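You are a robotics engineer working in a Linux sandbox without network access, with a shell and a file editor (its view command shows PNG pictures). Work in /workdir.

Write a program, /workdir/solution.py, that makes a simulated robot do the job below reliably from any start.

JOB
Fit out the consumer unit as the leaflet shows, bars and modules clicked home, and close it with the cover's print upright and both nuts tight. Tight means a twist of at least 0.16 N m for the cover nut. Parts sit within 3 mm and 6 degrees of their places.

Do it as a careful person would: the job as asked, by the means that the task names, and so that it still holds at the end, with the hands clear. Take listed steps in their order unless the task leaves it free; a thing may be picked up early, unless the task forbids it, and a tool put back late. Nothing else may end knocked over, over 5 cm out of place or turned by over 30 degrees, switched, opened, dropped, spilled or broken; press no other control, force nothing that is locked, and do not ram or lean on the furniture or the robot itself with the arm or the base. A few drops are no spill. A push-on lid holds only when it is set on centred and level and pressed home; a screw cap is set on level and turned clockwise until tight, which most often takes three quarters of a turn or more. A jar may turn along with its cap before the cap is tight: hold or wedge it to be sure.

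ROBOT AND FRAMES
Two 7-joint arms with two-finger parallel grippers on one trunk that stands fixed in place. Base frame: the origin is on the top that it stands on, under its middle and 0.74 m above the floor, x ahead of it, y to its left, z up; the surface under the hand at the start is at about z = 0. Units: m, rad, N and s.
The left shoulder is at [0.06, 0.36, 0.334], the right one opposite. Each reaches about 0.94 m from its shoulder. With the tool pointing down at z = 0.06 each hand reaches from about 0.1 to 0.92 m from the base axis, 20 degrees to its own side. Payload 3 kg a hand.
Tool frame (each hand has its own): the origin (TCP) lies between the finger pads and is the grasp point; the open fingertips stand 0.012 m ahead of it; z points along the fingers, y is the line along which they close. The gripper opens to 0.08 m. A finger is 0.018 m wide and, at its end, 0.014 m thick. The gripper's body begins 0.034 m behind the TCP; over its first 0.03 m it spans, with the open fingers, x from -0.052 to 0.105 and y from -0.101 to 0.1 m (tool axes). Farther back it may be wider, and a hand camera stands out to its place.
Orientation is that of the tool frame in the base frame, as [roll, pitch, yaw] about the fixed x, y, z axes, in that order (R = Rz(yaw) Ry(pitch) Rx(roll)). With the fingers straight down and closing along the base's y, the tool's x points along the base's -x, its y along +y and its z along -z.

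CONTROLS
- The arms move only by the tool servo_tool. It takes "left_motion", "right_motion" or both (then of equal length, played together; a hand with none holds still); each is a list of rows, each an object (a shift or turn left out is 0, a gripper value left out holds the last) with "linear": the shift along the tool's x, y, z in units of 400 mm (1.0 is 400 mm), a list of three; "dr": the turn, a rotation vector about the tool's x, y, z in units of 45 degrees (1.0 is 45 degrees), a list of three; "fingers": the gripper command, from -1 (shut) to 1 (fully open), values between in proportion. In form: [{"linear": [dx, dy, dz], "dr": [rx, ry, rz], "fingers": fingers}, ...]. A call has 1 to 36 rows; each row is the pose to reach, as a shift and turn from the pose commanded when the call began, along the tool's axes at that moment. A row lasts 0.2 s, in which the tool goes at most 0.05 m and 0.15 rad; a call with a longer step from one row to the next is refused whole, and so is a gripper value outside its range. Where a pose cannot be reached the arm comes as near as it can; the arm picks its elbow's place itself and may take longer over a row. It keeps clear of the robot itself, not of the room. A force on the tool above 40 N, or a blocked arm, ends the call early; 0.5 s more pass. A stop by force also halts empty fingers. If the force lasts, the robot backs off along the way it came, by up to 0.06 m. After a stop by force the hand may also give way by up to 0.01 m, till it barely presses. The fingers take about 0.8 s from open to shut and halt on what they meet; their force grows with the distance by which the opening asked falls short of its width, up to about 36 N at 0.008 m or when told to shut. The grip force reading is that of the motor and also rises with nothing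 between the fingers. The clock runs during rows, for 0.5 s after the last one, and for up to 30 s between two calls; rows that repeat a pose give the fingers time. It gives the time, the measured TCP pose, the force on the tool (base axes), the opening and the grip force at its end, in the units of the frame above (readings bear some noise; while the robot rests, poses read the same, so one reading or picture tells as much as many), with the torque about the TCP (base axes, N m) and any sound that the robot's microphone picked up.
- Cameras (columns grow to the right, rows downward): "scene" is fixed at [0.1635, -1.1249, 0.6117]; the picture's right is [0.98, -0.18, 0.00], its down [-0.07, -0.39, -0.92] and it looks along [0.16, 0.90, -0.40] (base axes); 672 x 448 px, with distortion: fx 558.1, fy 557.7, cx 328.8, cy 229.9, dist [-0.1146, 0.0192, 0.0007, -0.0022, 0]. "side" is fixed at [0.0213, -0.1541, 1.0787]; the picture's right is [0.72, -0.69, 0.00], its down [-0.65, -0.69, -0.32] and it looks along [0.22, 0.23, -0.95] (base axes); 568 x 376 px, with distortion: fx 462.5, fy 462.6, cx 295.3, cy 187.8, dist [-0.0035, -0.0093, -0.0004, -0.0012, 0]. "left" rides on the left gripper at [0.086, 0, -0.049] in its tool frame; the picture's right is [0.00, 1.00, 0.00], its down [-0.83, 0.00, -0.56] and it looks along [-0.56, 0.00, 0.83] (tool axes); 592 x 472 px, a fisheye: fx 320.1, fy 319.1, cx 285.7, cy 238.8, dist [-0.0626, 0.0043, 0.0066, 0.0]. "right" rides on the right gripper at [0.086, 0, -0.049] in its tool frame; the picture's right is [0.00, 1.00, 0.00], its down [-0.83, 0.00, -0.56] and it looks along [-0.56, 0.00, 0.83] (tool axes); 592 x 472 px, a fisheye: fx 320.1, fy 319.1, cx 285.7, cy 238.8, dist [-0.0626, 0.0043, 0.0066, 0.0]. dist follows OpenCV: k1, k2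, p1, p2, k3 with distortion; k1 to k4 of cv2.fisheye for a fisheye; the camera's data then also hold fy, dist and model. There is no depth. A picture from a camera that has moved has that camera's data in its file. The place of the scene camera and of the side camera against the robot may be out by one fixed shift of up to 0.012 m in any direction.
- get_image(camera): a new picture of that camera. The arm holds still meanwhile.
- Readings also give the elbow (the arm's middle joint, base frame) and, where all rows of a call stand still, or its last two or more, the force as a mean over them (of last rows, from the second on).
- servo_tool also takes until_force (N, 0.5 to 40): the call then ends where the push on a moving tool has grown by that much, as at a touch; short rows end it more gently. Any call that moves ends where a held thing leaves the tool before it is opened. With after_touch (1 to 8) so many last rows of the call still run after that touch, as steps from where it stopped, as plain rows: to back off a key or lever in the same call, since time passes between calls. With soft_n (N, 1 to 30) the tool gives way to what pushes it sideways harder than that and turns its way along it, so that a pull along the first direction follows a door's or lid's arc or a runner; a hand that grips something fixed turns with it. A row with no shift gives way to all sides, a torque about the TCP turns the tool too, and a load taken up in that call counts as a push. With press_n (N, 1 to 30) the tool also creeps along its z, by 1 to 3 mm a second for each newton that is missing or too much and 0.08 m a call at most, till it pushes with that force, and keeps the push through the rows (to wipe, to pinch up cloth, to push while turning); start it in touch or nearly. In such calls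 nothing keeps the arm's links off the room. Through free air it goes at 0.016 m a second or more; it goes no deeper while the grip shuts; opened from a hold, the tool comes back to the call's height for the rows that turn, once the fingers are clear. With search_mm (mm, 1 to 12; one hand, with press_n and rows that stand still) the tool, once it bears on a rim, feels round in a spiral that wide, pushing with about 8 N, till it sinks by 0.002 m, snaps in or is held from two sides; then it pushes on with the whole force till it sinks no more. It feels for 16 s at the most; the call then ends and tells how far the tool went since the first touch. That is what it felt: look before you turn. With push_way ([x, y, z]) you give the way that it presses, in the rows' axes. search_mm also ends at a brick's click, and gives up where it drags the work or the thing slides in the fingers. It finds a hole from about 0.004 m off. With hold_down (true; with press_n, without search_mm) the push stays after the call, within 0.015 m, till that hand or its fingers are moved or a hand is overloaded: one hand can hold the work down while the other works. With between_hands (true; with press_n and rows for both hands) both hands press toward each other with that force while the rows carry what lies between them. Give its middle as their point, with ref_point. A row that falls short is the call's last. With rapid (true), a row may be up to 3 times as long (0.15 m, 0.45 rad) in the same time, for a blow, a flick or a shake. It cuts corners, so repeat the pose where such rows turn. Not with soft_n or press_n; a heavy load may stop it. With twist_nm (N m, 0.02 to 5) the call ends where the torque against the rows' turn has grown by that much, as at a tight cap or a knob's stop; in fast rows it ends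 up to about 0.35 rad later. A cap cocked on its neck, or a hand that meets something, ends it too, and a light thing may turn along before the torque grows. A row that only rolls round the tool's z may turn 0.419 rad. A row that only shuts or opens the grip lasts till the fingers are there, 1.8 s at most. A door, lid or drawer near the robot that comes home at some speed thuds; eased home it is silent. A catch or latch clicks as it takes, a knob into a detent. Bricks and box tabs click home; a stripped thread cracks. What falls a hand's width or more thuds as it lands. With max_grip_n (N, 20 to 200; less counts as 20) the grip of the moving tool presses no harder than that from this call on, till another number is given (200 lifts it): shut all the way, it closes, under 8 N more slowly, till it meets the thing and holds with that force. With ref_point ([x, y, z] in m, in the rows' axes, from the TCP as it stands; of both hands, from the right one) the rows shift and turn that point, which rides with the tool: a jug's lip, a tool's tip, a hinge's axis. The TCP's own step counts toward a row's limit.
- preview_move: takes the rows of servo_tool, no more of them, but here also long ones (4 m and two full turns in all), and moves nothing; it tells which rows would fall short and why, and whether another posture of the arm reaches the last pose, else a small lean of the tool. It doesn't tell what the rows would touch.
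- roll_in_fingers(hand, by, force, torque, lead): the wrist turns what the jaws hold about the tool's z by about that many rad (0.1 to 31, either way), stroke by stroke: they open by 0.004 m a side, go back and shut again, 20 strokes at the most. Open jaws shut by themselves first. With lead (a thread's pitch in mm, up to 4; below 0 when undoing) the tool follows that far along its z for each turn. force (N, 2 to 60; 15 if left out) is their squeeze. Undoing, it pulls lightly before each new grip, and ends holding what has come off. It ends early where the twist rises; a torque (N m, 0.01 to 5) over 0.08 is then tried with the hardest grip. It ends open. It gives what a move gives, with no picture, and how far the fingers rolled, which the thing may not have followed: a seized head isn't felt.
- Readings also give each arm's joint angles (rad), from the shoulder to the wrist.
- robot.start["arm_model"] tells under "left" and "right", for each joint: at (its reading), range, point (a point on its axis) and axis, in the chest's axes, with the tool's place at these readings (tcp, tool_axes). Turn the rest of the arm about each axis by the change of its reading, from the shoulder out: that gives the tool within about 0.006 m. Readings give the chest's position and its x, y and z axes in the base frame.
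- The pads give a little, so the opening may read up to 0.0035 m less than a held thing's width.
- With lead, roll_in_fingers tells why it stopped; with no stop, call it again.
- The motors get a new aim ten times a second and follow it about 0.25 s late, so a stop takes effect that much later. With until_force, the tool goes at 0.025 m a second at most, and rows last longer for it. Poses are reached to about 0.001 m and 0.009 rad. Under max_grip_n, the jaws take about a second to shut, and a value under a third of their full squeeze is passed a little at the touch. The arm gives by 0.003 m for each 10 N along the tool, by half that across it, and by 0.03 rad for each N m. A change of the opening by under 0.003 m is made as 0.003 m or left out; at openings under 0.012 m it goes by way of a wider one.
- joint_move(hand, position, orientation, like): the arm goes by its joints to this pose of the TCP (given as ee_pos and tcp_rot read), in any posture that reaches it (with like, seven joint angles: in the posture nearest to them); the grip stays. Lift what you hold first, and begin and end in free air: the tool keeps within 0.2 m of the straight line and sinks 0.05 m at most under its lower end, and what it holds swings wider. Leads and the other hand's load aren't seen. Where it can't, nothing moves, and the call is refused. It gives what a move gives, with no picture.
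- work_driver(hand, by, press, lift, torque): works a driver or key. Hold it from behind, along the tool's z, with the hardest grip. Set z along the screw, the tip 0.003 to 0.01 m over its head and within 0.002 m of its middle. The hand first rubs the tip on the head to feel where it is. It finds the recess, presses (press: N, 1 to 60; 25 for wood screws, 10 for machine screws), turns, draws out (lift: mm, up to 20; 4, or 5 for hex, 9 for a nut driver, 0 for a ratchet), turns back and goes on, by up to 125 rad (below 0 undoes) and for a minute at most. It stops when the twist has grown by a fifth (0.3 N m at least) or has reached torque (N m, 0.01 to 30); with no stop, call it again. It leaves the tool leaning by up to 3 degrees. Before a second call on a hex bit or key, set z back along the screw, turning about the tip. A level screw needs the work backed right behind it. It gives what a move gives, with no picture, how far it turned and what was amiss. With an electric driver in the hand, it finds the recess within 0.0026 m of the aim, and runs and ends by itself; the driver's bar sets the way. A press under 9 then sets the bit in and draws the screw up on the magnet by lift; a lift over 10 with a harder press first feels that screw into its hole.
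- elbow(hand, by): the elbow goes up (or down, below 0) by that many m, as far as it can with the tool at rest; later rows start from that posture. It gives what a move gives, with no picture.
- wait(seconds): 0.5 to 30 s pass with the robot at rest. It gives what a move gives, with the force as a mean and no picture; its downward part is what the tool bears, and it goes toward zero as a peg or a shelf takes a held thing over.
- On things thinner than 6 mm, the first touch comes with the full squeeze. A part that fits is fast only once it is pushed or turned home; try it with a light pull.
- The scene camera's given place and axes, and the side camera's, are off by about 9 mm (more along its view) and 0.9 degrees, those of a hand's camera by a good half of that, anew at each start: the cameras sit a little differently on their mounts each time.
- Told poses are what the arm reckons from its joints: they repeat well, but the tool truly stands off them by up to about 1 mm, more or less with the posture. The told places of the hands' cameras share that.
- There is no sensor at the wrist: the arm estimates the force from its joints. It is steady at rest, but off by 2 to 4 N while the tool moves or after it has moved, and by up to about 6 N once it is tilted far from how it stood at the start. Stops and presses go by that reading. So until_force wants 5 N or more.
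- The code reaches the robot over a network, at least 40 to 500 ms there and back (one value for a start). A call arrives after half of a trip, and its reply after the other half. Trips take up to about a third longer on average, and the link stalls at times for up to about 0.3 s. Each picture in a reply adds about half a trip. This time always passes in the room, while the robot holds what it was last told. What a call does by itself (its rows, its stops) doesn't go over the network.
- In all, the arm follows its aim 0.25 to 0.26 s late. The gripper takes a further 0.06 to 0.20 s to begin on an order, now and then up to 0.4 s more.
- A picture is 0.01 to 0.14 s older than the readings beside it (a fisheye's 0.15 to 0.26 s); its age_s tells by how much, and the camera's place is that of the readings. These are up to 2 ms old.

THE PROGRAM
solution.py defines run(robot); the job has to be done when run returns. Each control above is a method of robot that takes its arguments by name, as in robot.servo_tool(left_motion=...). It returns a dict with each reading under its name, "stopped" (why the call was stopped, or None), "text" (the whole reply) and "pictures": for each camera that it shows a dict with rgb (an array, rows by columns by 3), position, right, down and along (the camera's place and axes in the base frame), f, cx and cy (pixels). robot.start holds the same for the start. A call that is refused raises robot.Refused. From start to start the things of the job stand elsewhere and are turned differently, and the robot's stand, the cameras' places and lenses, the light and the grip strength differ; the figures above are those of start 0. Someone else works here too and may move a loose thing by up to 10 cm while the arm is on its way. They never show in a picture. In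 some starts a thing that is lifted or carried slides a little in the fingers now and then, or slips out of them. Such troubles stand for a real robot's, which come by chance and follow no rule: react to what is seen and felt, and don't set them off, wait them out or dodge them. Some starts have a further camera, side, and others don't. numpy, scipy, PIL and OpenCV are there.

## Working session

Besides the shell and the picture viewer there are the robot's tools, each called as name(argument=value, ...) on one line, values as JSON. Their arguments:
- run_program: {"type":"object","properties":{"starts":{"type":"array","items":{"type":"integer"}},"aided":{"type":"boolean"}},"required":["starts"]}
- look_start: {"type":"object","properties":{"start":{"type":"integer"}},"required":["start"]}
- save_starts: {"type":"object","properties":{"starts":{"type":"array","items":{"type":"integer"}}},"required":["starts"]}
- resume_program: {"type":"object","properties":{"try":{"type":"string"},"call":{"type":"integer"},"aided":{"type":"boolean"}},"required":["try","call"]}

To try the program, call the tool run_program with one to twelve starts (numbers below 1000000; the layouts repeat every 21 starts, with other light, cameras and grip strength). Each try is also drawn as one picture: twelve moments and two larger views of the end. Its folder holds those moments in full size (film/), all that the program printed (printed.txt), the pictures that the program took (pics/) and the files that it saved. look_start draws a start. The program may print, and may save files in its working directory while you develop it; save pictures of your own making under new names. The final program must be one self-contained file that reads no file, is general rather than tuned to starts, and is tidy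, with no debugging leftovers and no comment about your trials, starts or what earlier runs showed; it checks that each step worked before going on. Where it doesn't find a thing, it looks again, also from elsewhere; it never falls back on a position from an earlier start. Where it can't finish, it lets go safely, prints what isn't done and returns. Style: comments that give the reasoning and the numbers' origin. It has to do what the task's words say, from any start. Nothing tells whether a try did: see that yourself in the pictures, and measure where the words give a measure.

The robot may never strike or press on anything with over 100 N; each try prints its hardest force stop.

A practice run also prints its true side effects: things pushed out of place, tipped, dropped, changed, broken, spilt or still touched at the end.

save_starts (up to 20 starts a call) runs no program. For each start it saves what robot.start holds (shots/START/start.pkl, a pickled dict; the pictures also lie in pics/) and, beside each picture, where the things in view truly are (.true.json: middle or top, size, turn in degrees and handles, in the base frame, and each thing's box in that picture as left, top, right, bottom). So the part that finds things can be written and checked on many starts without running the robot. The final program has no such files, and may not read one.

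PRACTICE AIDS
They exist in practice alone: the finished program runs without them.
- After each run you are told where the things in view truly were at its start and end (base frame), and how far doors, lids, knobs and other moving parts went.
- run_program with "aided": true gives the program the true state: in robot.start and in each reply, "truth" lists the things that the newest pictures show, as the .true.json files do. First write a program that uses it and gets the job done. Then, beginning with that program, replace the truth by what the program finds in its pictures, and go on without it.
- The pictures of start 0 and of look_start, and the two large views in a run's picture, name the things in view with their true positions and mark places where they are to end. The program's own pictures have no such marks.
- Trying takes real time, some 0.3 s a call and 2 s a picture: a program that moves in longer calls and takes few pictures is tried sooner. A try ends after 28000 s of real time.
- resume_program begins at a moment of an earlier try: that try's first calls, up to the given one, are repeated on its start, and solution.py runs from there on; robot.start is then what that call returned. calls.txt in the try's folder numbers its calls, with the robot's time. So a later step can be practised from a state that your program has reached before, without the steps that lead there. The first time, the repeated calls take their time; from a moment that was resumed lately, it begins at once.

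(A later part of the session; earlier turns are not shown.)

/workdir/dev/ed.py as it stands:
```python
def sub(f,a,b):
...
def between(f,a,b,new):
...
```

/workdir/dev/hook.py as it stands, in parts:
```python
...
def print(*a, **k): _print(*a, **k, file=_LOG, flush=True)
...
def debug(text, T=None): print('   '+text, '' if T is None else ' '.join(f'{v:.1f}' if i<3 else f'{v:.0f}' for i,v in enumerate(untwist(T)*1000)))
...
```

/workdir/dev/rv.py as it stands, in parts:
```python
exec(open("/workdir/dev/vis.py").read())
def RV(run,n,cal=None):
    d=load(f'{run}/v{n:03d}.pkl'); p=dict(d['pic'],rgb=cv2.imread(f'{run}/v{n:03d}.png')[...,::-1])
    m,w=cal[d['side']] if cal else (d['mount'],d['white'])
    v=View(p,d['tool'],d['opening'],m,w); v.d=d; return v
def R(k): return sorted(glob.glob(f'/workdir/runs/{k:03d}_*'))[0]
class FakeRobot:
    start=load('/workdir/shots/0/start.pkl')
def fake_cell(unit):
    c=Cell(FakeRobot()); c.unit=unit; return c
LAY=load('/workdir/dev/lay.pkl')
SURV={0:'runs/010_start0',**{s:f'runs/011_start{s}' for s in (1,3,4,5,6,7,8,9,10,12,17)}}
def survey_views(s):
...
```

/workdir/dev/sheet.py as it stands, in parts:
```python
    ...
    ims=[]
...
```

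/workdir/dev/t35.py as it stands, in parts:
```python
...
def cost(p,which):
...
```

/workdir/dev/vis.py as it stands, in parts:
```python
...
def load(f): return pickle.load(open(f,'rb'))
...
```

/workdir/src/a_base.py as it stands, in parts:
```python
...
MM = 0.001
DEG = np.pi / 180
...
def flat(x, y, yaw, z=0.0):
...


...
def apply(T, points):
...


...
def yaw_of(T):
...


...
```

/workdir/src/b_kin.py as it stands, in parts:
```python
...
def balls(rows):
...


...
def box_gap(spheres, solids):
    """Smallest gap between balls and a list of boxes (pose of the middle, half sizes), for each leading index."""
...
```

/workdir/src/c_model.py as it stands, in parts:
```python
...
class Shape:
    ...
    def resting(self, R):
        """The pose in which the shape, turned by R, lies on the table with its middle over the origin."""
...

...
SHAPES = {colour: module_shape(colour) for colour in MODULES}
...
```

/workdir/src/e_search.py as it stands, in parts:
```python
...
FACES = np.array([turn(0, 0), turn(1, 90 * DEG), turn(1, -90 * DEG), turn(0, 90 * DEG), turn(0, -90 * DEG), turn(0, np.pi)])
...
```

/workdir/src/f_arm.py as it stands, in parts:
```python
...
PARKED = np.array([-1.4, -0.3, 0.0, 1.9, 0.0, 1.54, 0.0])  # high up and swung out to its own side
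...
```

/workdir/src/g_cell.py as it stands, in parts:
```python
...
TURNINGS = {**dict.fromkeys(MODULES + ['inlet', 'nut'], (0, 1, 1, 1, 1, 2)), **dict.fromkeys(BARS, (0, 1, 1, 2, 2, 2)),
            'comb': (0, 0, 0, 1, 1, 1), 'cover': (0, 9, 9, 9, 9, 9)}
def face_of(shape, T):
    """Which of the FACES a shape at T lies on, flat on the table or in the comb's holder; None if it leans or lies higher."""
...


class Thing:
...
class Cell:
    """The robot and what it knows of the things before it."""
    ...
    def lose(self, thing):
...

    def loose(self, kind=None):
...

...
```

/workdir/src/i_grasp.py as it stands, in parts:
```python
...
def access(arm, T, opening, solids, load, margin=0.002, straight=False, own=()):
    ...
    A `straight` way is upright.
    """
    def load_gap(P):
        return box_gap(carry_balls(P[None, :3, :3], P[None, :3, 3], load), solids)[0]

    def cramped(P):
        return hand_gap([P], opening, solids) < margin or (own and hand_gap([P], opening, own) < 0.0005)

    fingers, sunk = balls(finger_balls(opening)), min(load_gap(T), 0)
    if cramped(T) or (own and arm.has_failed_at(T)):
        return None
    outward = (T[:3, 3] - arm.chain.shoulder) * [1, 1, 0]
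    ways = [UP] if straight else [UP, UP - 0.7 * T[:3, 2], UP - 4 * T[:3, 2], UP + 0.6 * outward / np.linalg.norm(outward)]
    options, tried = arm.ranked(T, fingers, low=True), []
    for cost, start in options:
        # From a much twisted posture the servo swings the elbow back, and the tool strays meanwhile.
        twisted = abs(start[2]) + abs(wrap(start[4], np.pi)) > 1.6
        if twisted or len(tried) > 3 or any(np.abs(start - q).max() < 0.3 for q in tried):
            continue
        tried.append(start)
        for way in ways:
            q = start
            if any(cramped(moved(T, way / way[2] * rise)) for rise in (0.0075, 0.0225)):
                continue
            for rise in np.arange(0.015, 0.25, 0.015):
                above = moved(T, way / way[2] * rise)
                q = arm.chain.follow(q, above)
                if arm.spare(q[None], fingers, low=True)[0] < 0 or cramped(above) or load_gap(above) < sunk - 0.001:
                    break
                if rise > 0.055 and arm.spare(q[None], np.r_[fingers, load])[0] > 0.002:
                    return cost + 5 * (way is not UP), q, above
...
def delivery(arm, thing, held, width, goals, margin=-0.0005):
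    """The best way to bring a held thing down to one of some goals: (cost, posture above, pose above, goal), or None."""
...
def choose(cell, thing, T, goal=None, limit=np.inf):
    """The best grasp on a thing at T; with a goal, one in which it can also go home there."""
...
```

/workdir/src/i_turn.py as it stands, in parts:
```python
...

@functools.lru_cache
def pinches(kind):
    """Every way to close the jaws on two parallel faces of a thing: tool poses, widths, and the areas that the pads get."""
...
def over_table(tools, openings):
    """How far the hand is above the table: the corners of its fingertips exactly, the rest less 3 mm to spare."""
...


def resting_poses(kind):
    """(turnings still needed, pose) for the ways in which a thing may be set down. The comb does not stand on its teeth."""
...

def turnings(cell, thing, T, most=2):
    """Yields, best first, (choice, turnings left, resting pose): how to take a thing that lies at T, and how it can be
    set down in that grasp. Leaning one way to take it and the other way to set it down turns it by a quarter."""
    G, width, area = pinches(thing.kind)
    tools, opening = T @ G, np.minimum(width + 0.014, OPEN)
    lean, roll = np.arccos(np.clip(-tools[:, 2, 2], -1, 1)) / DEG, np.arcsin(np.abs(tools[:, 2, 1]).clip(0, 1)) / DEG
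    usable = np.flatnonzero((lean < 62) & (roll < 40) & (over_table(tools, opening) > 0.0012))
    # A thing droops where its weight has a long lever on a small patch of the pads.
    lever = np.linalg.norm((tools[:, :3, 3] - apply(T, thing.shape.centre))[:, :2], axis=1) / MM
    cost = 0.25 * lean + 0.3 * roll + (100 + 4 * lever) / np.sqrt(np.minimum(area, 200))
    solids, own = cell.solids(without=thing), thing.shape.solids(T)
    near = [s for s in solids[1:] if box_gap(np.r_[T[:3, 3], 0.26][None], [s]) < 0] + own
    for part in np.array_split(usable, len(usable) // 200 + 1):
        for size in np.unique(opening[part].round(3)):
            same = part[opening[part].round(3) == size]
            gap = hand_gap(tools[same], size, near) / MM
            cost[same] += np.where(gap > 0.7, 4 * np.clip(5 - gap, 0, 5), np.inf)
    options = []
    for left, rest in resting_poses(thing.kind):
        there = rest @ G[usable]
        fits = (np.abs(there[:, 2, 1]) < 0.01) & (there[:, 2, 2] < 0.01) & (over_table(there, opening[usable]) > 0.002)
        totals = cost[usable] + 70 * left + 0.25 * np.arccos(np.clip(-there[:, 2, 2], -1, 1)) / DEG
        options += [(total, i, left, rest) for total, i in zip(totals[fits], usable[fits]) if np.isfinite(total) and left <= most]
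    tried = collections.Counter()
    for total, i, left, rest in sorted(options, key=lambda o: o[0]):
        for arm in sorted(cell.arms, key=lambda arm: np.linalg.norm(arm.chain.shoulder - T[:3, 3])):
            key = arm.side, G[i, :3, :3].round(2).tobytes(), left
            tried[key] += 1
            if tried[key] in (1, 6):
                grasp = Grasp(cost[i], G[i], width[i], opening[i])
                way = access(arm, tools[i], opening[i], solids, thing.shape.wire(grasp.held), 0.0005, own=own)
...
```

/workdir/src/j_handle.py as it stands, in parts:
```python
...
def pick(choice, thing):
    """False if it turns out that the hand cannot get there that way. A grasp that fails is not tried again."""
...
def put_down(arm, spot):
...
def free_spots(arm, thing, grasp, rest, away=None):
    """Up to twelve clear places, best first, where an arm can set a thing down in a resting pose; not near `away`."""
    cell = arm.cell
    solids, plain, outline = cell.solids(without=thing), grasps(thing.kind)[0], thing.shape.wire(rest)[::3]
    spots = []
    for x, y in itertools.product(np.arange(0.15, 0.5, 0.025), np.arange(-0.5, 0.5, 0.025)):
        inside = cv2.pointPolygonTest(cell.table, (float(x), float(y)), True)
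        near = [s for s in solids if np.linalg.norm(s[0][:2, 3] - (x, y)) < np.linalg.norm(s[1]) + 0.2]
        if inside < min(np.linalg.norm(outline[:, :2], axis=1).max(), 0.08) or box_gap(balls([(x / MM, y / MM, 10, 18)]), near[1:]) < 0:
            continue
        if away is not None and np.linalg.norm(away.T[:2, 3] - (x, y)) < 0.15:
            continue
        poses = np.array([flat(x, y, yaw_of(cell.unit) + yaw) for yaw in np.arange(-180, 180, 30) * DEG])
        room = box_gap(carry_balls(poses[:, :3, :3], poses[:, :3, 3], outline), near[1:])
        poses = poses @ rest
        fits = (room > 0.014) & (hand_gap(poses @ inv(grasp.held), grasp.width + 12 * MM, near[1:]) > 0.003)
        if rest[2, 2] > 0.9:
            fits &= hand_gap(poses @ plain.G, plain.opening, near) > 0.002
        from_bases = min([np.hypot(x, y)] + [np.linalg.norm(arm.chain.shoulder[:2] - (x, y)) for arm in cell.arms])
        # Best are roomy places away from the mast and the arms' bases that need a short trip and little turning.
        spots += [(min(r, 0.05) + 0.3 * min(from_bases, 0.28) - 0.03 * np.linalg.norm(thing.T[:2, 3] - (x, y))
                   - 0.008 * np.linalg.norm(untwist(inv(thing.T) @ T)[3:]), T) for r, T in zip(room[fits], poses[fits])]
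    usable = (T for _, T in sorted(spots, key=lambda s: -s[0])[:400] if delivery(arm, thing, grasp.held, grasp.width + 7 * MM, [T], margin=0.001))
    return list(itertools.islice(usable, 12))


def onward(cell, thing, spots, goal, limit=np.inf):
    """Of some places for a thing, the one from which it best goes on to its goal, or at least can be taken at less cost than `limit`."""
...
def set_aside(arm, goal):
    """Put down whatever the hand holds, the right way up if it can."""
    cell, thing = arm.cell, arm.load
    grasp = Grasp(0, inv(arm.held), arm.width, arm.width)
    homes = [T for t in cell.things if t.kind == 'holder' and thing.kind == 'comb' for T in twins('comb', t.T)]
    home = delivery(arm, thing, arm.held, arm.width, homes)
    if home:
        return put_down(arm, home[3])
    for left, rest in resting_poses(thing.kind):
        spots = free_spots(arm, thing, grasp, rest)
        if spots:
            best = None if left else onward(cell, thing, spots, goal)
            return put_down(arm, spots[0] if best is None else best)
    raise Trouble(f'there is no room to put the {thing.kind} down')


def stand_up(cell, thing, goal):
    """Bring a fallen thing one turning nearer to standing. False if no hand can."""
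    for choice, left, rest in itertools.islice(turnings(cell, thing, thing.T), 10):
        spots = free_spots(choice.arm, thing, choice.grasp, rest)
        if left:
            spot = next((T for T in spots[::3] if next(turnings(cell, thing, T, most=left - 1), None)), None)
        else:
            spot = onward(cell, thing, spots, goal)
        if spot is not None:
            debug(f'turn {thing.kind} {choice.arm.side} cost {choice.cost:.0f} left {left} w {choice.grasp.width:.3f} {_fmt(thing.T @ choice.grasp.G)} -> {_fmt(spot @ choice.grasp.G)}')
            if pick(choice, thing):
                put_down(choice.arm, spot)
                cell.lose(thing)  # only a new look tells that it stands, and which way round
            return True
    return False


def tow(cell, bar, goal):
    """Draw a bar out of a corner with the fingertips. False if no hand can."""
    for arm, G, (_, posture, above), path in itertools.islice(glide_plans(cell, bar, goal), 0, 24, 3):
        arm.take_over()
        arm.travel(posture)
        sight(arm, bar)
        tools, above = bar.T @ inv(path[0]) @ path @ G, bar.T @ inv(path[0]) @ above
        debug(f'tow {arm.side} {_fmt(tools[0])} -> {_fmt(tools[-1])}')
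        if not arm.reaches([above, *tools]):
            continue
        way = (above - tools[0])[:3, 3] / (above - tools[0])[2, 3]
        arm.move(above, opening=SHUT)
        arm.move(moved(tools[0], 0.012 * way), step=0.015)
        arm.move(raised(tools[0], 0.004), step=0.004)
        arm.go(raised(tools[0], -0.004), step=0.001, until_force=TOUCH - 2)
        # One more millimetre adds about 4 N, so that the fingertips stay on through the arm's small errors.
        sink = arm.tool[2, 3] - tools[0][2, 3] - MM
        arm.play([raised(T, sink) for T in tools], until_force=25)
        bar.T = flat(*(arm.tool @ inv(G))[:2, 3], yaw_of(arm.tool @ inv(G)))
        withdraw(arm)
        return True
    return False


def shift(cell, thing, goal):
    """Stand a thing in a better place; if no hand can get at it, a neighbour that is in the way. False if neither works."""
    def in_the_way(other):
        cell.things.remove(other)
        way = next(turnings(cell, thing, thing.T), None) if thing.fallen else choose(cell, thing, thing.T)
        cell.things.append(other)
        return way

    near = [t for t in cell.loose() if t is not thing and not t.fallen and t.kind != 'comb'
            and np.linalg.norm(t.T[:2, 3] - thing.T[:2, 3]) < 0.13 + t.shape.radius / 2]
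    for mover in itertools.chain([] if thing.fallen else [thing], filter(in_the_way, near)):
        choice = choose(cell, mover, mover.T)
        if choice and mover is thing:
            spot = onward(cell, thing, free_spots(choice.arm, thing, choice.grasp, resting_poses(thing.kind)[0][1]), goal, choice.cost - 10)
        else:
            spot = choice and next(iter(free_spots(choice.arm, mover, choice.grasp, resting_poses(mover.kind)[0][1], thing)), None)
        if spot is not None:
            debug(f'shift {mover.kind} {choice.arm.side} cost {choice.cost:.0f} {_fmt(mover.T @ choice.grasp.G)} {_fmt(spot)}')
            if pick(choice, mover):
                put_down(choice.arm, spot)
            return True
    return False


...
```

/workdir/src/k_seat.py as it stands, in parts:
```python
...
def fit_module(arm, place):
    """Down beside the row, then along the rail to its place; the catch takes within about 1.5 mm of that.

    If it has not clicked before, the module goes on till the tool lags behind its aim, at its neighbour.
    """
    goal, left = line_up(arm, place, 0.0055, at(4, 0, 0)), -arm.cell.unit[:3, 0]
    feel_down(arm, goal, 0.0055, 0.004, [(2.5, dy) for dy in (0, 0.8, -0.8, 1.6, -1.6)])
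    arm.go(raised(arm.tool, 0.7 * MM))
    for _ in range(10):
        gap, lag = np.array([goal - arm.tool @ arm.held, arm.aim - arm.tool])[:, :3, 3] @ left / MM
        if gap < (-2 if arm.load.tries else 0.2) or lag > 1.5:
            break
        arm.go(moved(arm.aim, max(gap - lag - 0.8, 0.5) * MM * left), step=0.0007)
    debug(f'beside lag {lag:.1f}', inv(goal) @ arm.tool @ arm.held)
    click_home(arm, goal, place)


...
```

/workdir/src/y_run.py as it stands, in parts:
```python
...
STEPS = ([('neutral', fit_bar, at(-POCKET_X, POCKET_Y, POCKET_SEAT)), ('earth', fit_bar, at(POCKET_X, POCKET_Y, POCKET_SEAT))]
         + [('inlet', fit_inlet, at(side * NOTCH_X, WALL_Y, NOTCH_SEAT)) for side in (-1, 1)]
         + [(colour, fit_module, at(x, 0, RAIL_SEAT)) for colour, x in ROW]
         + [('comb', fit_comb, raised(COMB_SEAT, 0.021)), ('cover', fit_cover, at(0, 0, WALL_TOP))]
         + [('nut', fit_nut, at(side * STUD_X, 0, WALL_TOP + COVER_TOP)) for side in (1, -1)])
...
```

```bash
cd /workdir && awk '/STEP 10/,/STEP 12/' runs/042_start9/log.txt | grep -v -e '   examine' -e '   unit' -e 'slid ' | cut -c1-230 | head -110
```

```text
STEP 10 green
   shift green right cost 72 [ 222.  -344.7   58. ] yaw -176.5 tilt 45.0 [ 350. -325.    0.] yaw -90.0 tilt 0.0 
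   v64   sight green 1.00 -0.2 0.5 -0.0 -0 -0 4
   [912] servo r 222.3 -345.2 120.2 F 0 3 -2 w0.0  the held thing left the tool; the commanded pose is now the measured o
green: stopped in row 5 (right hand): the held thing left the tool; the commanded pose is now the measured one
   v65   v66   v67   check nut 0.61 -0.2 0.4 0.0 -0 -0 -52
   shift green right cost 35 [ 206.6 -512.6   62.2] yaw 90.2 tilt 45.0 [ 400. -425.    0.] yaw -90.0 tilt 0.0 
   v68   sight green 0.91 0.3 -0.1 -0.0 0 0 -2
   [942] servo r 206.2 -512.6 123.0 F 2 3 -4 w3.2  the held thing left the tool; the commanded pose is now the measured o
green: stopped in row 5 (right hand): the held thing left the tool; the commanded pose is now the measured one
   v69   v70   v71   suspects 0.20 [ 0.36 -0.1   0.04] 0.57 [ 0.19 -0.54  0.01] 
   v72   !! joint_move was refused: it found no way there; nothing moved
   !! joint_move was refused: it found no way there; nothing moved
   !! joint_move was refused: it found no way there; nothing moved
   !! joint_move was refused: it found no way there; nothing moved
   turn green right cost 39 left 0 w 0.045 [ 198.  -570.3   17.8] yaw 96.8 tilt 45.0 -> [ 209.  -150.    63.5] yaw -0.0 tilt 45.0 
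   v76   sight green 1.00 -0.0 0.2 0.2 0 0 0
   [1012] joint r 386.2 -306.5 235.0 F 0 3 -3 w0.0 thud the held thing left the tool; the commanded pose is now the measured o
green: stopped (right hand): the held thing left the tool; the commanded pose is now the measured one
   v77   v78   v79   suspects 0.20 [ 0.36 -0.1   0.04] 0.58 [ 0.3  -0.28  0.01] 
   turn green left cost 93 left 1 w 0.067 [ 312.8 -264.9   52.8] yaw -90.0 tilt 8.4 -> [ 147.  -129.    17.8] yaw -90.0 tilt 30.0 
   v85   sight green 1.00 -0.2 -0.2 0.0 -12 10 -0
   !! joint_move was refused: it found no way there; nothing moved
   !! joint_move was refused: it found no way there; nothing moved
   !! joint_move was refused: it found no way there; nothing moved
   [1114] servo l 146.5 -128.2 18.4 F 2 -2 3 w65.6  touch
   v86   v87   v88   suspects 0.20 [ 0.36 -0.1   0.04] 0.59 [ 0.14 -0.15  0.01] 
   turn green left cost 79 left 1 w 0.061 [ 149.  -147.5   17.9] yaw 89.2 tilt 0.0 -> [200.  153.   17.8] yaw 90.0 tilt 0.0 
   v94   sight green 1.00 0.2 0.2 -0.4 -15 0 0
   !! joint_move was refused: it found no way there; nothing moved
   [1228] servo l 199.7 152.2 17.7 F 1 0 1 w60.4  touch
   v95   v96   v97   suspects 0.20 [ 0.36 -0.1   0.04] 0.61 [0.19 0.15 0.01] 0.16 [0.33 0.24 0.05] 
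   turn green left cost 79 left 1 w 0.061 [199.9 151.7  17.8] yaw 89.6 tilt 0.1 -> [200.  153.   17.8] yaw 90.0 tilt 0.0 
   v103   sight green 0.98 0.4 -0.5 -0.1 -4 0 1
   [1320] servo l 199.9 151.2 17.4 F 5 -2 6 w60.4  
   [1328] servo l 199.9 152.5 17.4 F 1 0 1 w60.4  touch
   v104   v105   v106   suspects 0.20 [ 0.36 -0.1   0.04] 0.60 [0.19 0.15 0.01] 0.15 [0.33 0.24 0.05] 
   turn green left cost 79 left 1 w 0.061 [199.9 153.2  17.8] yaw 90.1 tilt 0.0 -> [200.  153.   17.8] yaw 90.0 tilt 0.0 
   v112   sight green 0.97 0.2 -0.4 0.0 9 -0 1
   [1429] servo l 200.5 152.0 17.7 F 2 -1 3 w60.4  touch
   v113   v114   v115   suspects 0.20 [ 0.36 -0.1   0.04] 0.60 [0.19 0.15 0.01] 0.16 [0.33 0.24 0.05] 
   turn green left cost 79 left 1 w 0.061 [199.2 153.5  18. ] yaw 90.1 tilt 0.0 -> [200.  153.   17.8] yaw 90.0 tilt 0.0 
   v121   sight green 0.98 0.2 -0.3 0.1 3 -0 1
   [1529] servo l 199.5 151.8 17.9 F 4 -2 1 w60.4  touch
   v122   v123   v124   suspects 0.20 [ 0.36 -0.1   0.04] 0.59 [0.19 0.15 0.01] 0.14 [0.33 0.24 0.05] 
   turn green left cost 79 left 1 w 0.061 [199.8 152.5  18. ] yaw 90.0 tilt 0.0 -> [200.  153.   17.8] yaw 90.0 tilt 0.0 
   v130   sight green 0.97 -0.0 -0.5 0.2 -0 0 -0
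   [1628] servo l 201.0 153.1 18.8 F 2 0 2 w60.4  touch
   [1629] servo l 201.0 152.7 18.7 F 3 0 8 w60.4  
   v131   v132   v133   suspects 0.20 [ 0.36 -0.1   0.04] 0.58 [0.19 0.15 0.01] 0.14 [0.33 0.24 0.05] 
   turn green left cost 79 left 1 w 0.061 [200.7 153.6  17.7] yaw 90.0 tilt 0.1 -> [200.  153.   17.8] yaw 90.0 tilt 0.0 
   v139   sight green 0.98 0.1 -0.3 0.2 6 -0 1
   [1720] servo l 201.7 153.3 17.8 F 4 -1 6 w60.4  
   [1723] servo l 201.1 153.4 122.8 F 2 0 3 w30.8  the held thing left the tool; the commanded pose is now the measured o
green: stopped in row 7 (left hand): the held thing left the tool; the commanded pose is now the measured one
   v140   v141   v142   suspects 0.20 [ 0.36 -0.1   0.04] 0.59 [0.17 0.15 0.01] 0.15 [0.33 0.24 0.05] 
   turn green left cost 72 left 0 w 0.045 [198.  161.7  26.7] yaw -161.7 tilt 45.0 -> [200.  132.   54.5] yaw -90.0 tilt 45.0 
   v148   sight green 1.00 -0.1 0.0 0.4 -2 0 0
   [1822] joint l 200.5 131.8 160.2 F 2 -1 3 w0.0 thud the held thing left the tool; the commanded pose is now the measured o
green: stopped (left hand): the held thing left the tool; the commanded pose is now the measured one
   v149   v150   v151   check cover 0.96 -1.3 5.1 -0.1 1 -0 27
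   choice right cost 24 q [ 1.3  0.2  0.   2.2  0.   0.7 -3.3] [218.2 166.7  59.5] yaw 82.0 tilt 0.0 
   v152   sight green 0.92 0.3 -0.7 -0.1 0 -0 -0
   [1865] joint r 263.9 135.6 177.0 F 1 3 -2 w0.0 thud the held thing left the tool; the commanded pose is now the measured o
green: stopped (right hand): the held thing left the tool; the commanded pose is now the measured one
   v153   v154   v155   choice right cost 23 q [ 1.2  0.2  0.   2.2  0.   0.7 -3.1] [249.  150.4  59.6] yaw 70.0 tilt 0.0 
   v156   sight green 0.91 -0.1 -0.3 -0.2 0 0 -7
   v157   held green 0.97 -0.2 0.2 -0.2 -0 -1 -0
   v158   held green 0.97 -0.0 -0.1 0.1 -0 -1 0
   [1935] servo r 360.1 -141.0 82.8 F -1 4 1 w44.8  touch
   touch 2.5 0 1.8 -0.1 1.2 -4 1 -3
   beside lag 1.8 1.6 0.1 1.3 1 -8 0
   [1941] servo r 360.3 -140.0 82.6 F -1 2 6 w44.8  
   [1942] servo r 360.5 -139.9 82.5 F -2 1 9 w44.8  
   [1942] servo r 360.4 -140.3 82.4 F -3 2 13 w44.8  
   [1943] servo r 359.9 -139.4 81.6 F -4 2 16 w44.8 snap 
   pressed True 0.9 -0.1 -0.1 1 -11 2
== checkpoint 10 after call 1127 clock 1947 cpu 382
STEP 11 green
   shift green right cost 72 [ 221.8 -345.2   57.9] yaw -175.3 tilt 45.0 [ 350. -325.    0.] yaw -90.0 tilt 0.0 
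   v159   sight green 1.00 -0.0 0.1 -0.0 0 -0 0
   [1970] servo r 350.4 -324.2 57.8 F 0 2 2 w17.6  touch
   choice left cost 20 q [ 1.   0.8  0.2  1.3 -0.2  1.1 -0.3] [ 350.  -328.    59.5] yaw 90.0 tilt 0.0 
   v160   sight green 0.93 -1.2 0.7 -0.1 -0 0 1
   v161   held green 1.00 -0.1 0.2 -0.0 0 -1 -0
   v162   held green 1.00 0.1 0.1 0.2 0 -0 -0
   [2014] servo l 360.4 -159.1 82.9 F 3 0 3 w44.8  touch
   touch 2.5 0 2.9 -0.2 1.1 -1 -1 -1
   beside lag 1.6 1.5 -0.3 1.6 1 -11 -5
   [2021] servo l 360.5 -157.5 82.8 F 4 0 8 w44.8  
   [2022] servo l 360.5 -157.6 82.7 F 2 1 12 w44.8  
   [2022] servo l 360.6 -157.9 82.6 F 2 3 16 w44.8  
   [2023] servo l 360.5 -156.0 81.8 F 0 7 20 w44.8 snap 
   pressed True 0.7 -0.1 -0.0 -1 -17 -3
== checkpoint 11 after call 1184 clock 2026 cpu 390
STEP 12 orange
```

```bash
cd /workdir && cat dev/vis.py | head -30; cat >> dev/rv.py <<'E'
def cell_at(run, n):
    d=load(f'{run}/v{n:03d}.pkl'); st=load(f'{run}/ck_survey.pkl')
    class Rb: start=st['start']
    c=Cell(Rb()); c.unit,c.leaflet,c.table=d['unit'],d['leaflet'],st['table']
    for k,T,s in d['things']:
        t=Thing(k,T); t.seated=s; c.things.append(t)
    for a in c.arms: a.q=PARKED.copy()
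    return c
def _fmt(T): return f'{(T[:3,3]*1000).round(1)} yaw {yaw_of(T)/DEG:.1f} tilt {np.arccos(min(1,abs(T[2,2])))/DEG:.1f}'
E
cat > dev/t61.py <<'E'
exec(open('/workdir/dev/rv.py').read())
import time
c=cell_at('runs/042_start9',103)
t=[t for t in c.things if t.fallen][0]; print(t.T)
goal=c.unit@STEPS[10][2]
for choice,left,rest in itertools.islice(turnings(c,t,t.T),10):
    t0=time.time(); sp=free_spots(choice.arm,t,choice.grasp,rest)
    print(choice.arm.side, round(choice.cost), left, choice.grasp.width, _fmt(t.T@choice.grasp.G), len(sp), time.time()-t0)
    if left and sp:
        print([bool(next(turnings(c,t,T,most=0),None)) for T in sp[::3]], sp[0])
        break
E
python3 dev/t61.py
```

```text
import sys,pickle,glob,time; sys.path.insert(0,'/workdir/dev')
import os
for f in sorted(glob.glob('/workdir/src/[a-y]_*.py')): exec(compile(open(f).read(),f,'exec'))
from sheet import sheet
def debug(*a): pass
def _fmt(T): return ''
np.set_printoptions(precision=4,suppress=True,linewidth=200)
def load(f): return pickle.load(open(f,'rb'))
def overlay(v,shape,T,others=[],S=3,crop=True,pad=25,px=None):
    e=Edges(v,shape,T,others); off,tr=e.offsets(T,2) if len(e.points) else ([],[])
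    uv=v.project(apply(T,e.points)) if len(e.points) else v.project(T[None,:3,3])
    lo=np.maximum(uv.min(0)-pad,0).astype(int) if crop else np.zeros(2,int); hi=np.minimum(uv.max(0)+pad,[592,472]).astype(int) if crop else np.array([592,472])
    if px: S=px/max(hi-lo)
    im=cv2.resize(v.rgb[lo[1]:hi[1],lo[0]:hi[0],::-1].astype(np.uint8),None,fx=S,fy=S,interpolation=cv2.INTER_CUBIC)
    for p,o,t in zip(uv,off,tr):
        c=(0,255,0) if t>0.3 and abs(o)<0.6 else (0,200,255) if t>0.3 else (255,0,255)
        cv2.circle(im,tuple((((p-lo+0.5)*S-0.5)*16).astype(int)),20,c,-1,cv2.LINE_AA,4)
    return im
def render(v,scene,k=2):
    u,w=np.meshgrid(np.arange(0,592,k),np.arange(0,472,k)); px=np.c_[u.ravel(),w.ravel()].astype(float)
    d,p,c=trace(scene+[v.hand,(TABLE,np.eye(4))],v,v.rays(px))
    return p.reshape(u.shape),c.reshape(u.shape+(3,)),v.image[::k,::k]
NAMES={'inlet':'inlet','comb':'comb','cover':'cover','neutral':'neutral','earth':'earth','stair':'orange'}
def kind_of(n):
    for k,v in NAMES.items():
        if k in n: return v
    return n.split()[0]
def truth_parts(L): return [(kind_of(t['name']),flat(*t['centre'][:2],t['yaw']*DEG,0.005 if 'comb' in t['name'] else 0)) for t in L]
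[[ 0.      0.0066  1.      0.1634]
 [ 0.001   1.     -0.0066  0.149 ]
 [-1.      0.001   0.      0.0088]
 [ 0.      0.      0.      1.    ]]
left 70 0 0.04499999999999993 [223.9 148.5  26.8] yaw -0.4 tilt 15.0 0 3.7649238109588623
right 70 0 0.04499999999999993 [223.9 148.5  26.8] yaw -0.4 tilt 15.0 0 3.549049139022827
left 72 0 0.006500000000000061 [241.9 136.7  14.8] yaw -0.4 tilt 0.1 0 3.714966058731079
right 72 0 0.006500000000000061 [241.9 136.7  14.8] yaw -0.4 tilt 0.1 0 3.1904802322387695
left 79 1 0.060899999999999954 [199.9 151.7  17.8] yaw 89.6 tilt 0.1 12 1.9919025897979736
[True, True, True, True] [[ 0.      0.0006  1.      0.1635]
 [-0.      1.     -0.0006  0.15  ]
 [-1.      0.      0.      0.0088]
 [ 0.      0.      0.      1.    ]]
```

```bash
cd /workdir && cat > /tmp/e.py <<'E'
exec(open('/workdir/dev/ed.py').read())
sub('i_grasp','''    fingers, sunk = balls(''','''    def snags(way):
        """The balls leave out the fingertips' corners, which may catch on the thing on a slanted way."""
        corners = apply(T, [(x, side * opening / 2, 0.012) for x in (-0.009, 0, 0.009) for side in (-1, 1)])
        passed = corners + np.arange(0, 0.045, 0.0015)[:, None, None] * way / way[2]
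        gaps = box_gap(np.dstack([passed, np.zeros(passed.shape[:2])]), own)
        return gaps.min() < min(gaps[0] - 0.0005, 0.002)

    fingers, sunk = balls(''')
sub('i_grasp','''for rise in (0.0075, 0.0225)):''','''for rise in (0.0075, 0.0225)) or (own and snags(way)):''')
sub('j_handle','''"""Up to twelve clear places, best first, where''','''"""Yields clear places, best first, where''')
sub('j_handle','''    usable = (T for _, T in sorted(spots, key=lambda s: -s[0])[:400] if delivery(arm, thing, grasp.held, grasp.width + 7 * MM, [T], margin=0.001))
    return list(itertools.islice(usable, 12))
''','''    for _, T in sorted(spots, key=lambda s: -s[0])[:400]:
        if delivery(arm, thing, grasp.held, grasp.width + 7 * MM, [T], margin=0.001):
            yield T
''')
sub('j_handle','''        spots = free_spots(arm, thing, grasp, rest)
''','''        spots = list(itertools.islice(free_spots(arm, thing, grasp, rest), 12))
''')
between('j_handle','def stand_up(','def tow(','''def turning_plan(cell, thing, T, most=2, tries=10):
    """(choice, places) for turning a thing at T so that the turnings then left can be done too; None if there is no way."""
    for choice, left, rest in itertools.islice(turnings(cell, thing, T, most), tries):
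        spots = free_spots(choice.arm, thing, choice.grasp, rest)
        if left:
            spots = (S for S in itertools.islice(spots, 0, 50, 5) if turning_plan(cell, thing, S, left - 1, 1))
        spots = list(itertools.islice(spots, 1 if left else 12))
        if spots:
            return choice, spots
    return None


def stand_up(cell, thing, goal):
    """Bring a fallen thing one turning nearer to standing. False if no hand can."""
    plan = turning_plan(cell, thing, thing.T)
    if plan:
        choice, spots = plan
        best = onward(cell, thing, spots, goal) if len(spots) > 1 else None
        debug(f'turn {thing.kind} {choice.arm.side} cost {choice.cost:.0f} w {choice.grasp.width:.3f} {_fmt(thing.T @ choice.grasp.G)} -> {_fmt(spots[0] @ choice.grasp.G)}')
        if pick(choice, thing):
            put_down(choice.arm, spots[0] if best is None else best)
            cell.lose(thing)  # only a new look tells that it stands, and which way round
    return bool(plan)


''')
sub('j_handle','''        if choice and mover is thing:
            spot = onward(cell, thing, free_spots(choice.arm, thing, choice.grasp, resting_poses(thing.kind)[0][1]), goal, choice.cost - 10)
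        else:
            spot = choice and next(iter(free_spots(choice.arm, mover, choice.grasp, resting_poses(mover.kind)[0][1], thing)), None)
''','''        if not choice:
            continue
        spots = free_spots(choice.arm, mover, choice.grasp, resting_poses(mover.kind)[0][1], None if mover is thing else thing)
        spot = onward(cell, thing, list(itertools.islice(spots, 12)), goal, choice.cost - 10) if mover is thing else next(spots, None)
''')
sub('y_run','for _ in range(10):\n        try:\n            arm = next','for _ in range(20):\n        try:\n            arm = next')
E
python3 /tmp/e.py; cat dev/ed.py; grep -n "free_spots" src/*.py; cat > dev/t61.py <<'E'
exec(open('/workdir/dev/rv.py').read())
import time
for n in (76,85,94,103,148):
    c=cell_at('runs/042_start9',n)
    t=[t for t in c.things if t.fallen][0]; t0=time.time()
    choice,sp=turning_plan(c,t,t.T)
    print(n,choice.arm.side, round(choice.cost), choice.grasp.width, _fmt(t.T@choice.grasp.G), len(sp), _fmt(sp[0]@choice.grasp.G), t.T[2,:3], sp[0][2,:3], time.time()-t0)
c=cell_at('runs/042_start7',50)
for t in c.loose('blue'):
    ch=choose(c,t,t.T,c.unit@STEPS[7][2],65); print(ch and (ch.arm.side,ch.cost,_fmt(t.T@ch.grasp.G),_fmt(ch.above)))
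E
python3 dev/t61.py
```

```text
def sub(f,a,b):
    f='/workdir/'+(f if '/' in f else 'src/'+f+'.py'); s=open(f).read(); assert s.count(a)==1,(f,a,s.count(a)); open(f,'w').write(s.replace(a,b))
def between(f,a,b,new):
    f='/workdir/'+(f if '/' in f else 'src/'+f+'.py'); s=open(f).read(); assert s.count(a)==1,(f,a,s.count(a)); i=s.index(a); j=s.index(b,i+1) if b else len(s); open(f,'w').write(s[:i]+new+s[j:])
src/j_handle.py:140:def free_spots(arm, thing, grasp, rest, away=None):
src/j_handle.py:185:        spots = list(itertools.islice(free_spots(arm, thing, grasp, rest), 12))
src/j_handle.py:195:        spots = free_spots(choice.arm, thing, choice.grasp, rest)
src/j_handle.py:255:        spots = free_spots(choice.arm, mover, choice.grasp, resting_poses(mover.kind)[0][1], None if mover is thing else thing)
76 right 39 0.04499999999999993 [ 198.  -570.3   17.8] yaw 96.8 tilt 45.0 12 [ 209.  -150.    63.5] yaw -0.0 tilt 45.0 [-1.      0.0002 -0.0001] [0. 0. 1.] 7.225311279296875
85 right 100 0.06689999999999996 [ 312.8 -261.1   48.1] yaw 90.0 tilt 8.4 1 [ 221.9 -453.    62. ] yaw 90.0 tilt 60.0 [-0.7833  0.6217  0.0001] [0. 1. 0.] 188.07532501220703
94 right 82 0.060899999999999954 [ 149.1 -144.5   20.9] yaw 89.2 tilt 0.0 1 [172.  155.2  20.8] yaw 120.0 tilt 0.0 [-1.     -0.0001  0.0003] [-1.  0.  0.] 22.101197957992554
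103 left 79 0.060899999999999954 [199.9 151.7  17.8] yaw -90.4 tilt 0.1 1 [152.6 151.5  17.8] yaw -150.0 tilt 0.0 [-1.     0.001  0.   ] [-1.  0.  0.] 109.38265371322632
148 left 72 0.04499999999999993 [198.  161.7  26.7] yaw -161.7 tilt 45.0 12 [200.  132.   54.5] yaw -90.0 tilt 45.0 [-1.      0.0003 -0.0001] [0. 0. 1.] 9.55981183052063
('left', np.float64(22.477643573758336), '[193.2 -95.4  59.5] yaw 59.2 tilt 0.0', '[193.2 -95.4 164.5] yaw 59.2 tilt 0.0')
None
```

```bash
cd /workdir && cat > /tmp/e.py <<'E'
exec(open('/workdir/dev/ed.py').read())
sub('i_turn','(there[:, 2, 2] < 0.01)','(-there[:, 2, 2] > np.cos(MOST_LEAN * DEG))')
sub('i_turn','(lean < 62)','(lean < MOST_LEAN)')
sub('i_turn','''@functools.lru_cache
''','''MOST_LEAN = 62  # degrees; beyond that the wrist comes too near the table


@functools.lru_cache
''')
E
python3 /tmp/e.py; cat > dev/t62.py <<'E'
exec(open('/workdir/dev/rv.py').read())
import time
c=cell_at('runs/042_start9',160)
for kind in sys.argv[1:]:
  for f in range(1,6):
    if TURNINGS[kind][f]==0: continue
    t=Thing(kind,flat(0.33,-0.42,0.3)@SHAPES[kind].resting(FACES[f])); c.things.append(t); out=f'{kind} {f}:'; t0=time.time()
    for i in range(4):
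        if not t.fallen: break
        p=turning_plan(c,t,t.T)
        if not p: out+=' NONE'; break
        t.T=p[1][0]; out+=f' -> {face_of(t.shape,t.T)} ({p[0].cost:.0f})'
    print(out,f'{time.time()-t0:.0f}s',flush=True); c.things.remove(t)
E
export OMP_NUM_THREADS=1 OPENBLAS_NUM_THREADS=1; (timeout 560 python3 dev/t62.py green red nut blank > /tmp/o1 2>&1 & timeout 560 python3 dev/t62.py earth inlet comb > /tmp/o2 2>&1; wait); cat /tmp/o1 /tmp/o2
```

```text
green 1: -> 1 (106) -> 0 (42) 9s
green 2: -> 2 (110) -> 0 (43) 13s
green 3: -> 0 (30) 9s
green 4: -> 0 (30) 4s
green 5: -> 3 (100) -> 0 (30) 14s
red 1: -> 1 (93) -> 0 (61) 9s
red 2: -> 2 (92) -> 0 (37) 8s
red 3: -> 0 (30) 9s
red 4: -> 0 (30) 4s
red 5: -> 3 (100) -> 0 (30) 16s
nut 1: NONE 24s
nut 2: NONE 12s
nut 3: NONE 6s
nut 4: NONE 24s
nut 5: NONE 0s
blank 1: -> 1 (95) -> 0 (39) 9s
blank 2: -> 2 (117) -> 0 (40) 18s
blank 3: -> 0 (30) 9s
blank 4: -> 0 (30) 4s
blank 5: -> 4 (100) -> 0 (30) 123s
earth 1: -> 0 (40) 5s
earth 2: -> 2 (85) -> 0 (71) 9s
earth 3: -> 1 (126) -> 0 (34) 10s
earth 4: -> 1 (122) -> 0 (33) 9s
earth 5: -> 1 (106) -> 0 (33) 14s
inlet 1: -> 1 (90) -> 0 (51) 60s
inlet 2: -> 2 (99) -> 0 (51) 136s
inlet 3: NONE 18s
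inlet 4: NONE 19s
inlet 5: NONE 5s
comb 3: NONE 21s
comb 4: NONE 25s
comb 5: -> 1 (45) 1s
```

```bash
cd /workdir && cat > /tmp/e.py <<'E'
exec(open('/workdir/dev/ed.py').read())
sub('i_turn','(-there[:, 2, 2] > np.cos(MOST_LEAN * DEG))','(there[:, 2, 2] < 0.01)')
sub('i_turn','(lean < MOST_LEAN)','(lean < 62)')
sub('i_turn','''MOST_LEAN = 62  # degrees; beyond that the wrist comes too near the table


@functools.lru_cache
''','''@functools.lru_cache
''')
sub('dev/t62.py',"({p[0].cost:.0f})'","({p[0].cost:.0f} {p[0].arm.side[0]} {np.arccos(-(t.T@p[0].grasp.G)[2,2])/DEG:.0f})'")
E
python3 /tmp/e.py; python3 -c "
exec(open('/workdir/dev/rv.py').read())
c=cell_at('runs/042_start9',160)
for t in c.loose(): print(t.kind,_fmt(t.T))"
export OMP_NUM_THREADS=1 OPENBLAS_NUM_THREADS=1; (timeout 560 python3 dev/t62.py  nut green > /tmp/o1 2>&1 & timeout 560 python3 dev/t62.py comb inlet > /tmp/o2 2>&1; wait); cat /tmp/o1 /tmp/o2
```

```text
cover [391.8 251.3   0.1] yaw -92.6 tilt 0.1
orange [ 382.2 -381.2   -0. ] yaw -91.7 tilt 0.0
blank [ 347.8 -569.1   -0.1] yaw -106.0 tilt 0.0
blank [ 349.4 -488.2    0. ] yaw -77.1 tilt 0.0
comb [ 484.2 -370.2    4.9] yaw -90.0 tilt 0.0
nut [ 574.4 -417.4   -0. ] yaw 16.0 tilt 0.0
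nut [ 491.4 -505.     0. ] yaw -118.0 tilt 0.0
green [ 350. -325.    0.] yaw -90.0 tilt 0.0
nut 1: NONE 20s
nut 2: NONE 12s
nut 3: NONE 6s
nut 4: NONE 28s
nut 5: NONE 0s
green 1: -> 1 (106 r 15) -> 0 (73 l 45) 20s
green 2: NONE 169s
green 3: -> 0 (30 r 45) 10s
green 4: -> 0 (30 l 30) 4s
green 5: -> 3 (100 r 60) -> 0 (30 l 45) 17s
comb 3: -> 1 (125 r 75) 9s
comb 4: -> 1 (109 r 75) 5s
comb 5: -> 1 (45 r 60) 1s
inlet 1: -> 1 (90 r 15) -> 0 (51 r 30) 64s
inlet 2: -> 2 (99 r 30) -> 0 (51 r 30) 149s
inlet 3: NONE 21s
inlet 4: NONE 21s
inlet 5: NONE 5s
```

```bash
cd /workdir && cat > /tmp/e.py <<'E'
exec(open('/workdir/dev/ed.py').read())
sub('i_turn','''        fits = (np.abs(there[:, 2, 1]) < 0.01) & (there[:, 2, 2] < 0.01) & (over_table(there, opening[usable]) > 0.002)
        totals = cost[usable] + 70 * left + 0.25 * np.arccos(np.clip(-there[:, 2, 2], -1, 1)) / DEG
''','''        lean = np.arccos(np.clip(-there[:, 2, 2], -1, 1)) / DEG
        fits = (np.abs(there[:, 2, 1]) < 0.01) & (lean < 80) & (over_table(there, opening[usable]) > 0.002)
        totals = cost[usable] + 70 * left + 0.25 * lean + 50 * (lean > 62)  # so flat, the wrist seldom clears the table
''')
sub('dev/t62.py',"for kind in sys","c.things=[t for t in c.things if t.seated or t.kind in ('cover','green')]\nfor kind in sys")
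sub('dev/t62.py',"flat(0.33,-0.42,0.3)","flat(0.38,-0.46,0.3)")
E
python3 /tmp/e.py
export OMP_NUM_THREADS=1 OPENBLAS_NUM_THREADS=1; (timeout 560 python3 dev/t62.py  nut green earth > /tmp/o1 2>&1 & timeout 560 python3 dev/t62.py comb inlet red > /tmp/o2 2>&1; wait); cat /tmp/o1 /tmp/o2
```

```text
nut 1: NONE 40s
nut 2: NONE 38s
nut 3: NONE 41s
nut 4: NONE 40s
nut 5: NONE 0s
green 1: -> 0 (51 r 45) 4s
green 2: -> 0 (42 r 60) 2s
green 3: -> 0 (30 r 45) 9s
green 4: -> 0 (34 r 45) 12s
green 5: -> 4 (100 r 45) -> 0 (30 r 45) 169s
earth 1: -> 0 (33 r 45) 3s
earth 2: -> 0 (33 r 45) 2s
earth 3: -> 1 (112 r 45) -> 0 (33 r 30) 6s
earth 4: -> 2 (109 r 45) -> 0 (33 l 30) 6s
earth 5: -> 1 (100 r 60) -> 0 (33 r 45) 5s
comb 3: -> 3 (155 r 0) -> 3 (155 r 0) -> 3 (155 r 0) -> 3 (155 r 0) 11s
comb 4: -> 4 (155 r 0) -> 4 (155 r 0) -> 4 (155 r 0) -> 4 (155 r 0) 11s
comb 5: -> 1 (38 r 60) 2s
inlet 1: NONE 515s
```

```bash
cd /workdir && cat > dev/t63.py <<'E'
exec(open('/workdir/dev/rv.py').read())
c=cell_at('runs/042_start9',160)
c.things=[t for t in c.things if t.seated or t.kind in ('cover','green')]
for kind,f in (('nut',3),('inlet',1),('inlet',3),('inlet',5),('nut',5)):
    t=Thing(kind,flat(0.38,-0.46,0.3)@SHAPES[kind].resting(FACES[f])); c.things.append(t)
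    print(kind,f,len(pinches(kind)[0]))
    for choice,left,rest in itertools.islice(turnings(c,t,t.T),4):
        t0=time.time(); sp=list(itertools.islice(free_spots(choice.arm,t,choice.grasp,rest),3))
        print('  ',choice.arm.side, round(choice.cost), left, round(choice.grasp.width,4), _fmt(t.T@choice.grasp.G), _fmt(rest@choice.grasp.G), len(sp), round(time.time()-t0,1))
    c.things.remove(t)
E
python3 dev/t63.py
```

```text
nut 3 10108
   right 81 1 0.0182 [ 380. -460.   16.] yaw -162.8 tilt 0.0 [ 0. -0. 16.] yaw -180.0 tilt 0.0 3 0.8
   right 82 1 0.02 [ 380. -460.   19.] yaw 107.2 tilt 0.0 [ 0.  0. 19.] yaw 90.0 tilt 0.0 3 0.8
   right 82 1 0.02 [ 380. -460.   19.] yaw -72.8 tilt 0.0 [ 0.  0. 19.] yaw -90.0 tilt 0.0 3 0.9
   right 88 1 0.0182 [ 380. -460.   16.] yaw 17.2 tilt 15.0 [ 0. -0. 16.] yaw 0.0 tilt 15.0 3 0.9
inlet 1 23186
   right 61 0 0.0136 [ 397.2 -454.7   36.2] yaw 17.2 tilt 30.0 [-21.    0.   29.6] yaw 0.0 tilt 60.0 0 4.4
   right 77 1 0.0136 [ 380.  -460.    18.2] yaw -162.8 tilt 0.0 [ 0.   0.  18.2] yaw 180.0 tilt 0.0 3 1.0
   right 77 1 0.0231 [ 380.  -460.    18.2] yaw 107.2 tilt 0.0 [ 0.   0.  18.2] yaw 90.0 tilt 0.0 3 0.9
   right 77 1 0.0231 [ 380.  -460.    18.2] yaw -72.8 tilt 0.0 [ 0.   0.  18.2] yaw -90.0 tilt 0.0 3 0.9
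inlet 3 23186
   right 77 1 0.0231 [ 380.  -460.    15.8] yaw -162.8 tilt 0.0 [ 0.   0.  15.8] yaw -180.0 tilt 0.0 3 0.9
   right 82 1 0.0304 [ 380.  -460.    15.8] yaw 107.2 tilt 0.0 [ 0.   0.  15.8] yaw 90.0 tilt 0.0 3 1.0
   right 82 1 0.0304 [ 380.  -460.    15.8] yaw -72.8 tilt 0.0 [ 0.   0.  15.8] yaw -90.0 tilt 0.0 3 1.1
   right 87 1 0.0231 [ 380.  -460.    18.8] yaw 17.2 tilt 15.0 [ 0.   0.  18.8] yaw 0.0 tilt 15.0 3 1.2
inlet 5 23186
   right 103 1 0.0136 [ 368.5 -463.5   20.5] yaw -162.8 tilt 30.0 [-9.   0.  27.2] yaw 0.0 tilt 60.0 0 5.3
   right 130 1 0.0136 [ 391.5 -456.5   32.6] yaw 17.2 tilt 30.0 [21.   0.  27.2] yaw 180.0 tilt 60.0 0 5.1
nut 5 10108
```

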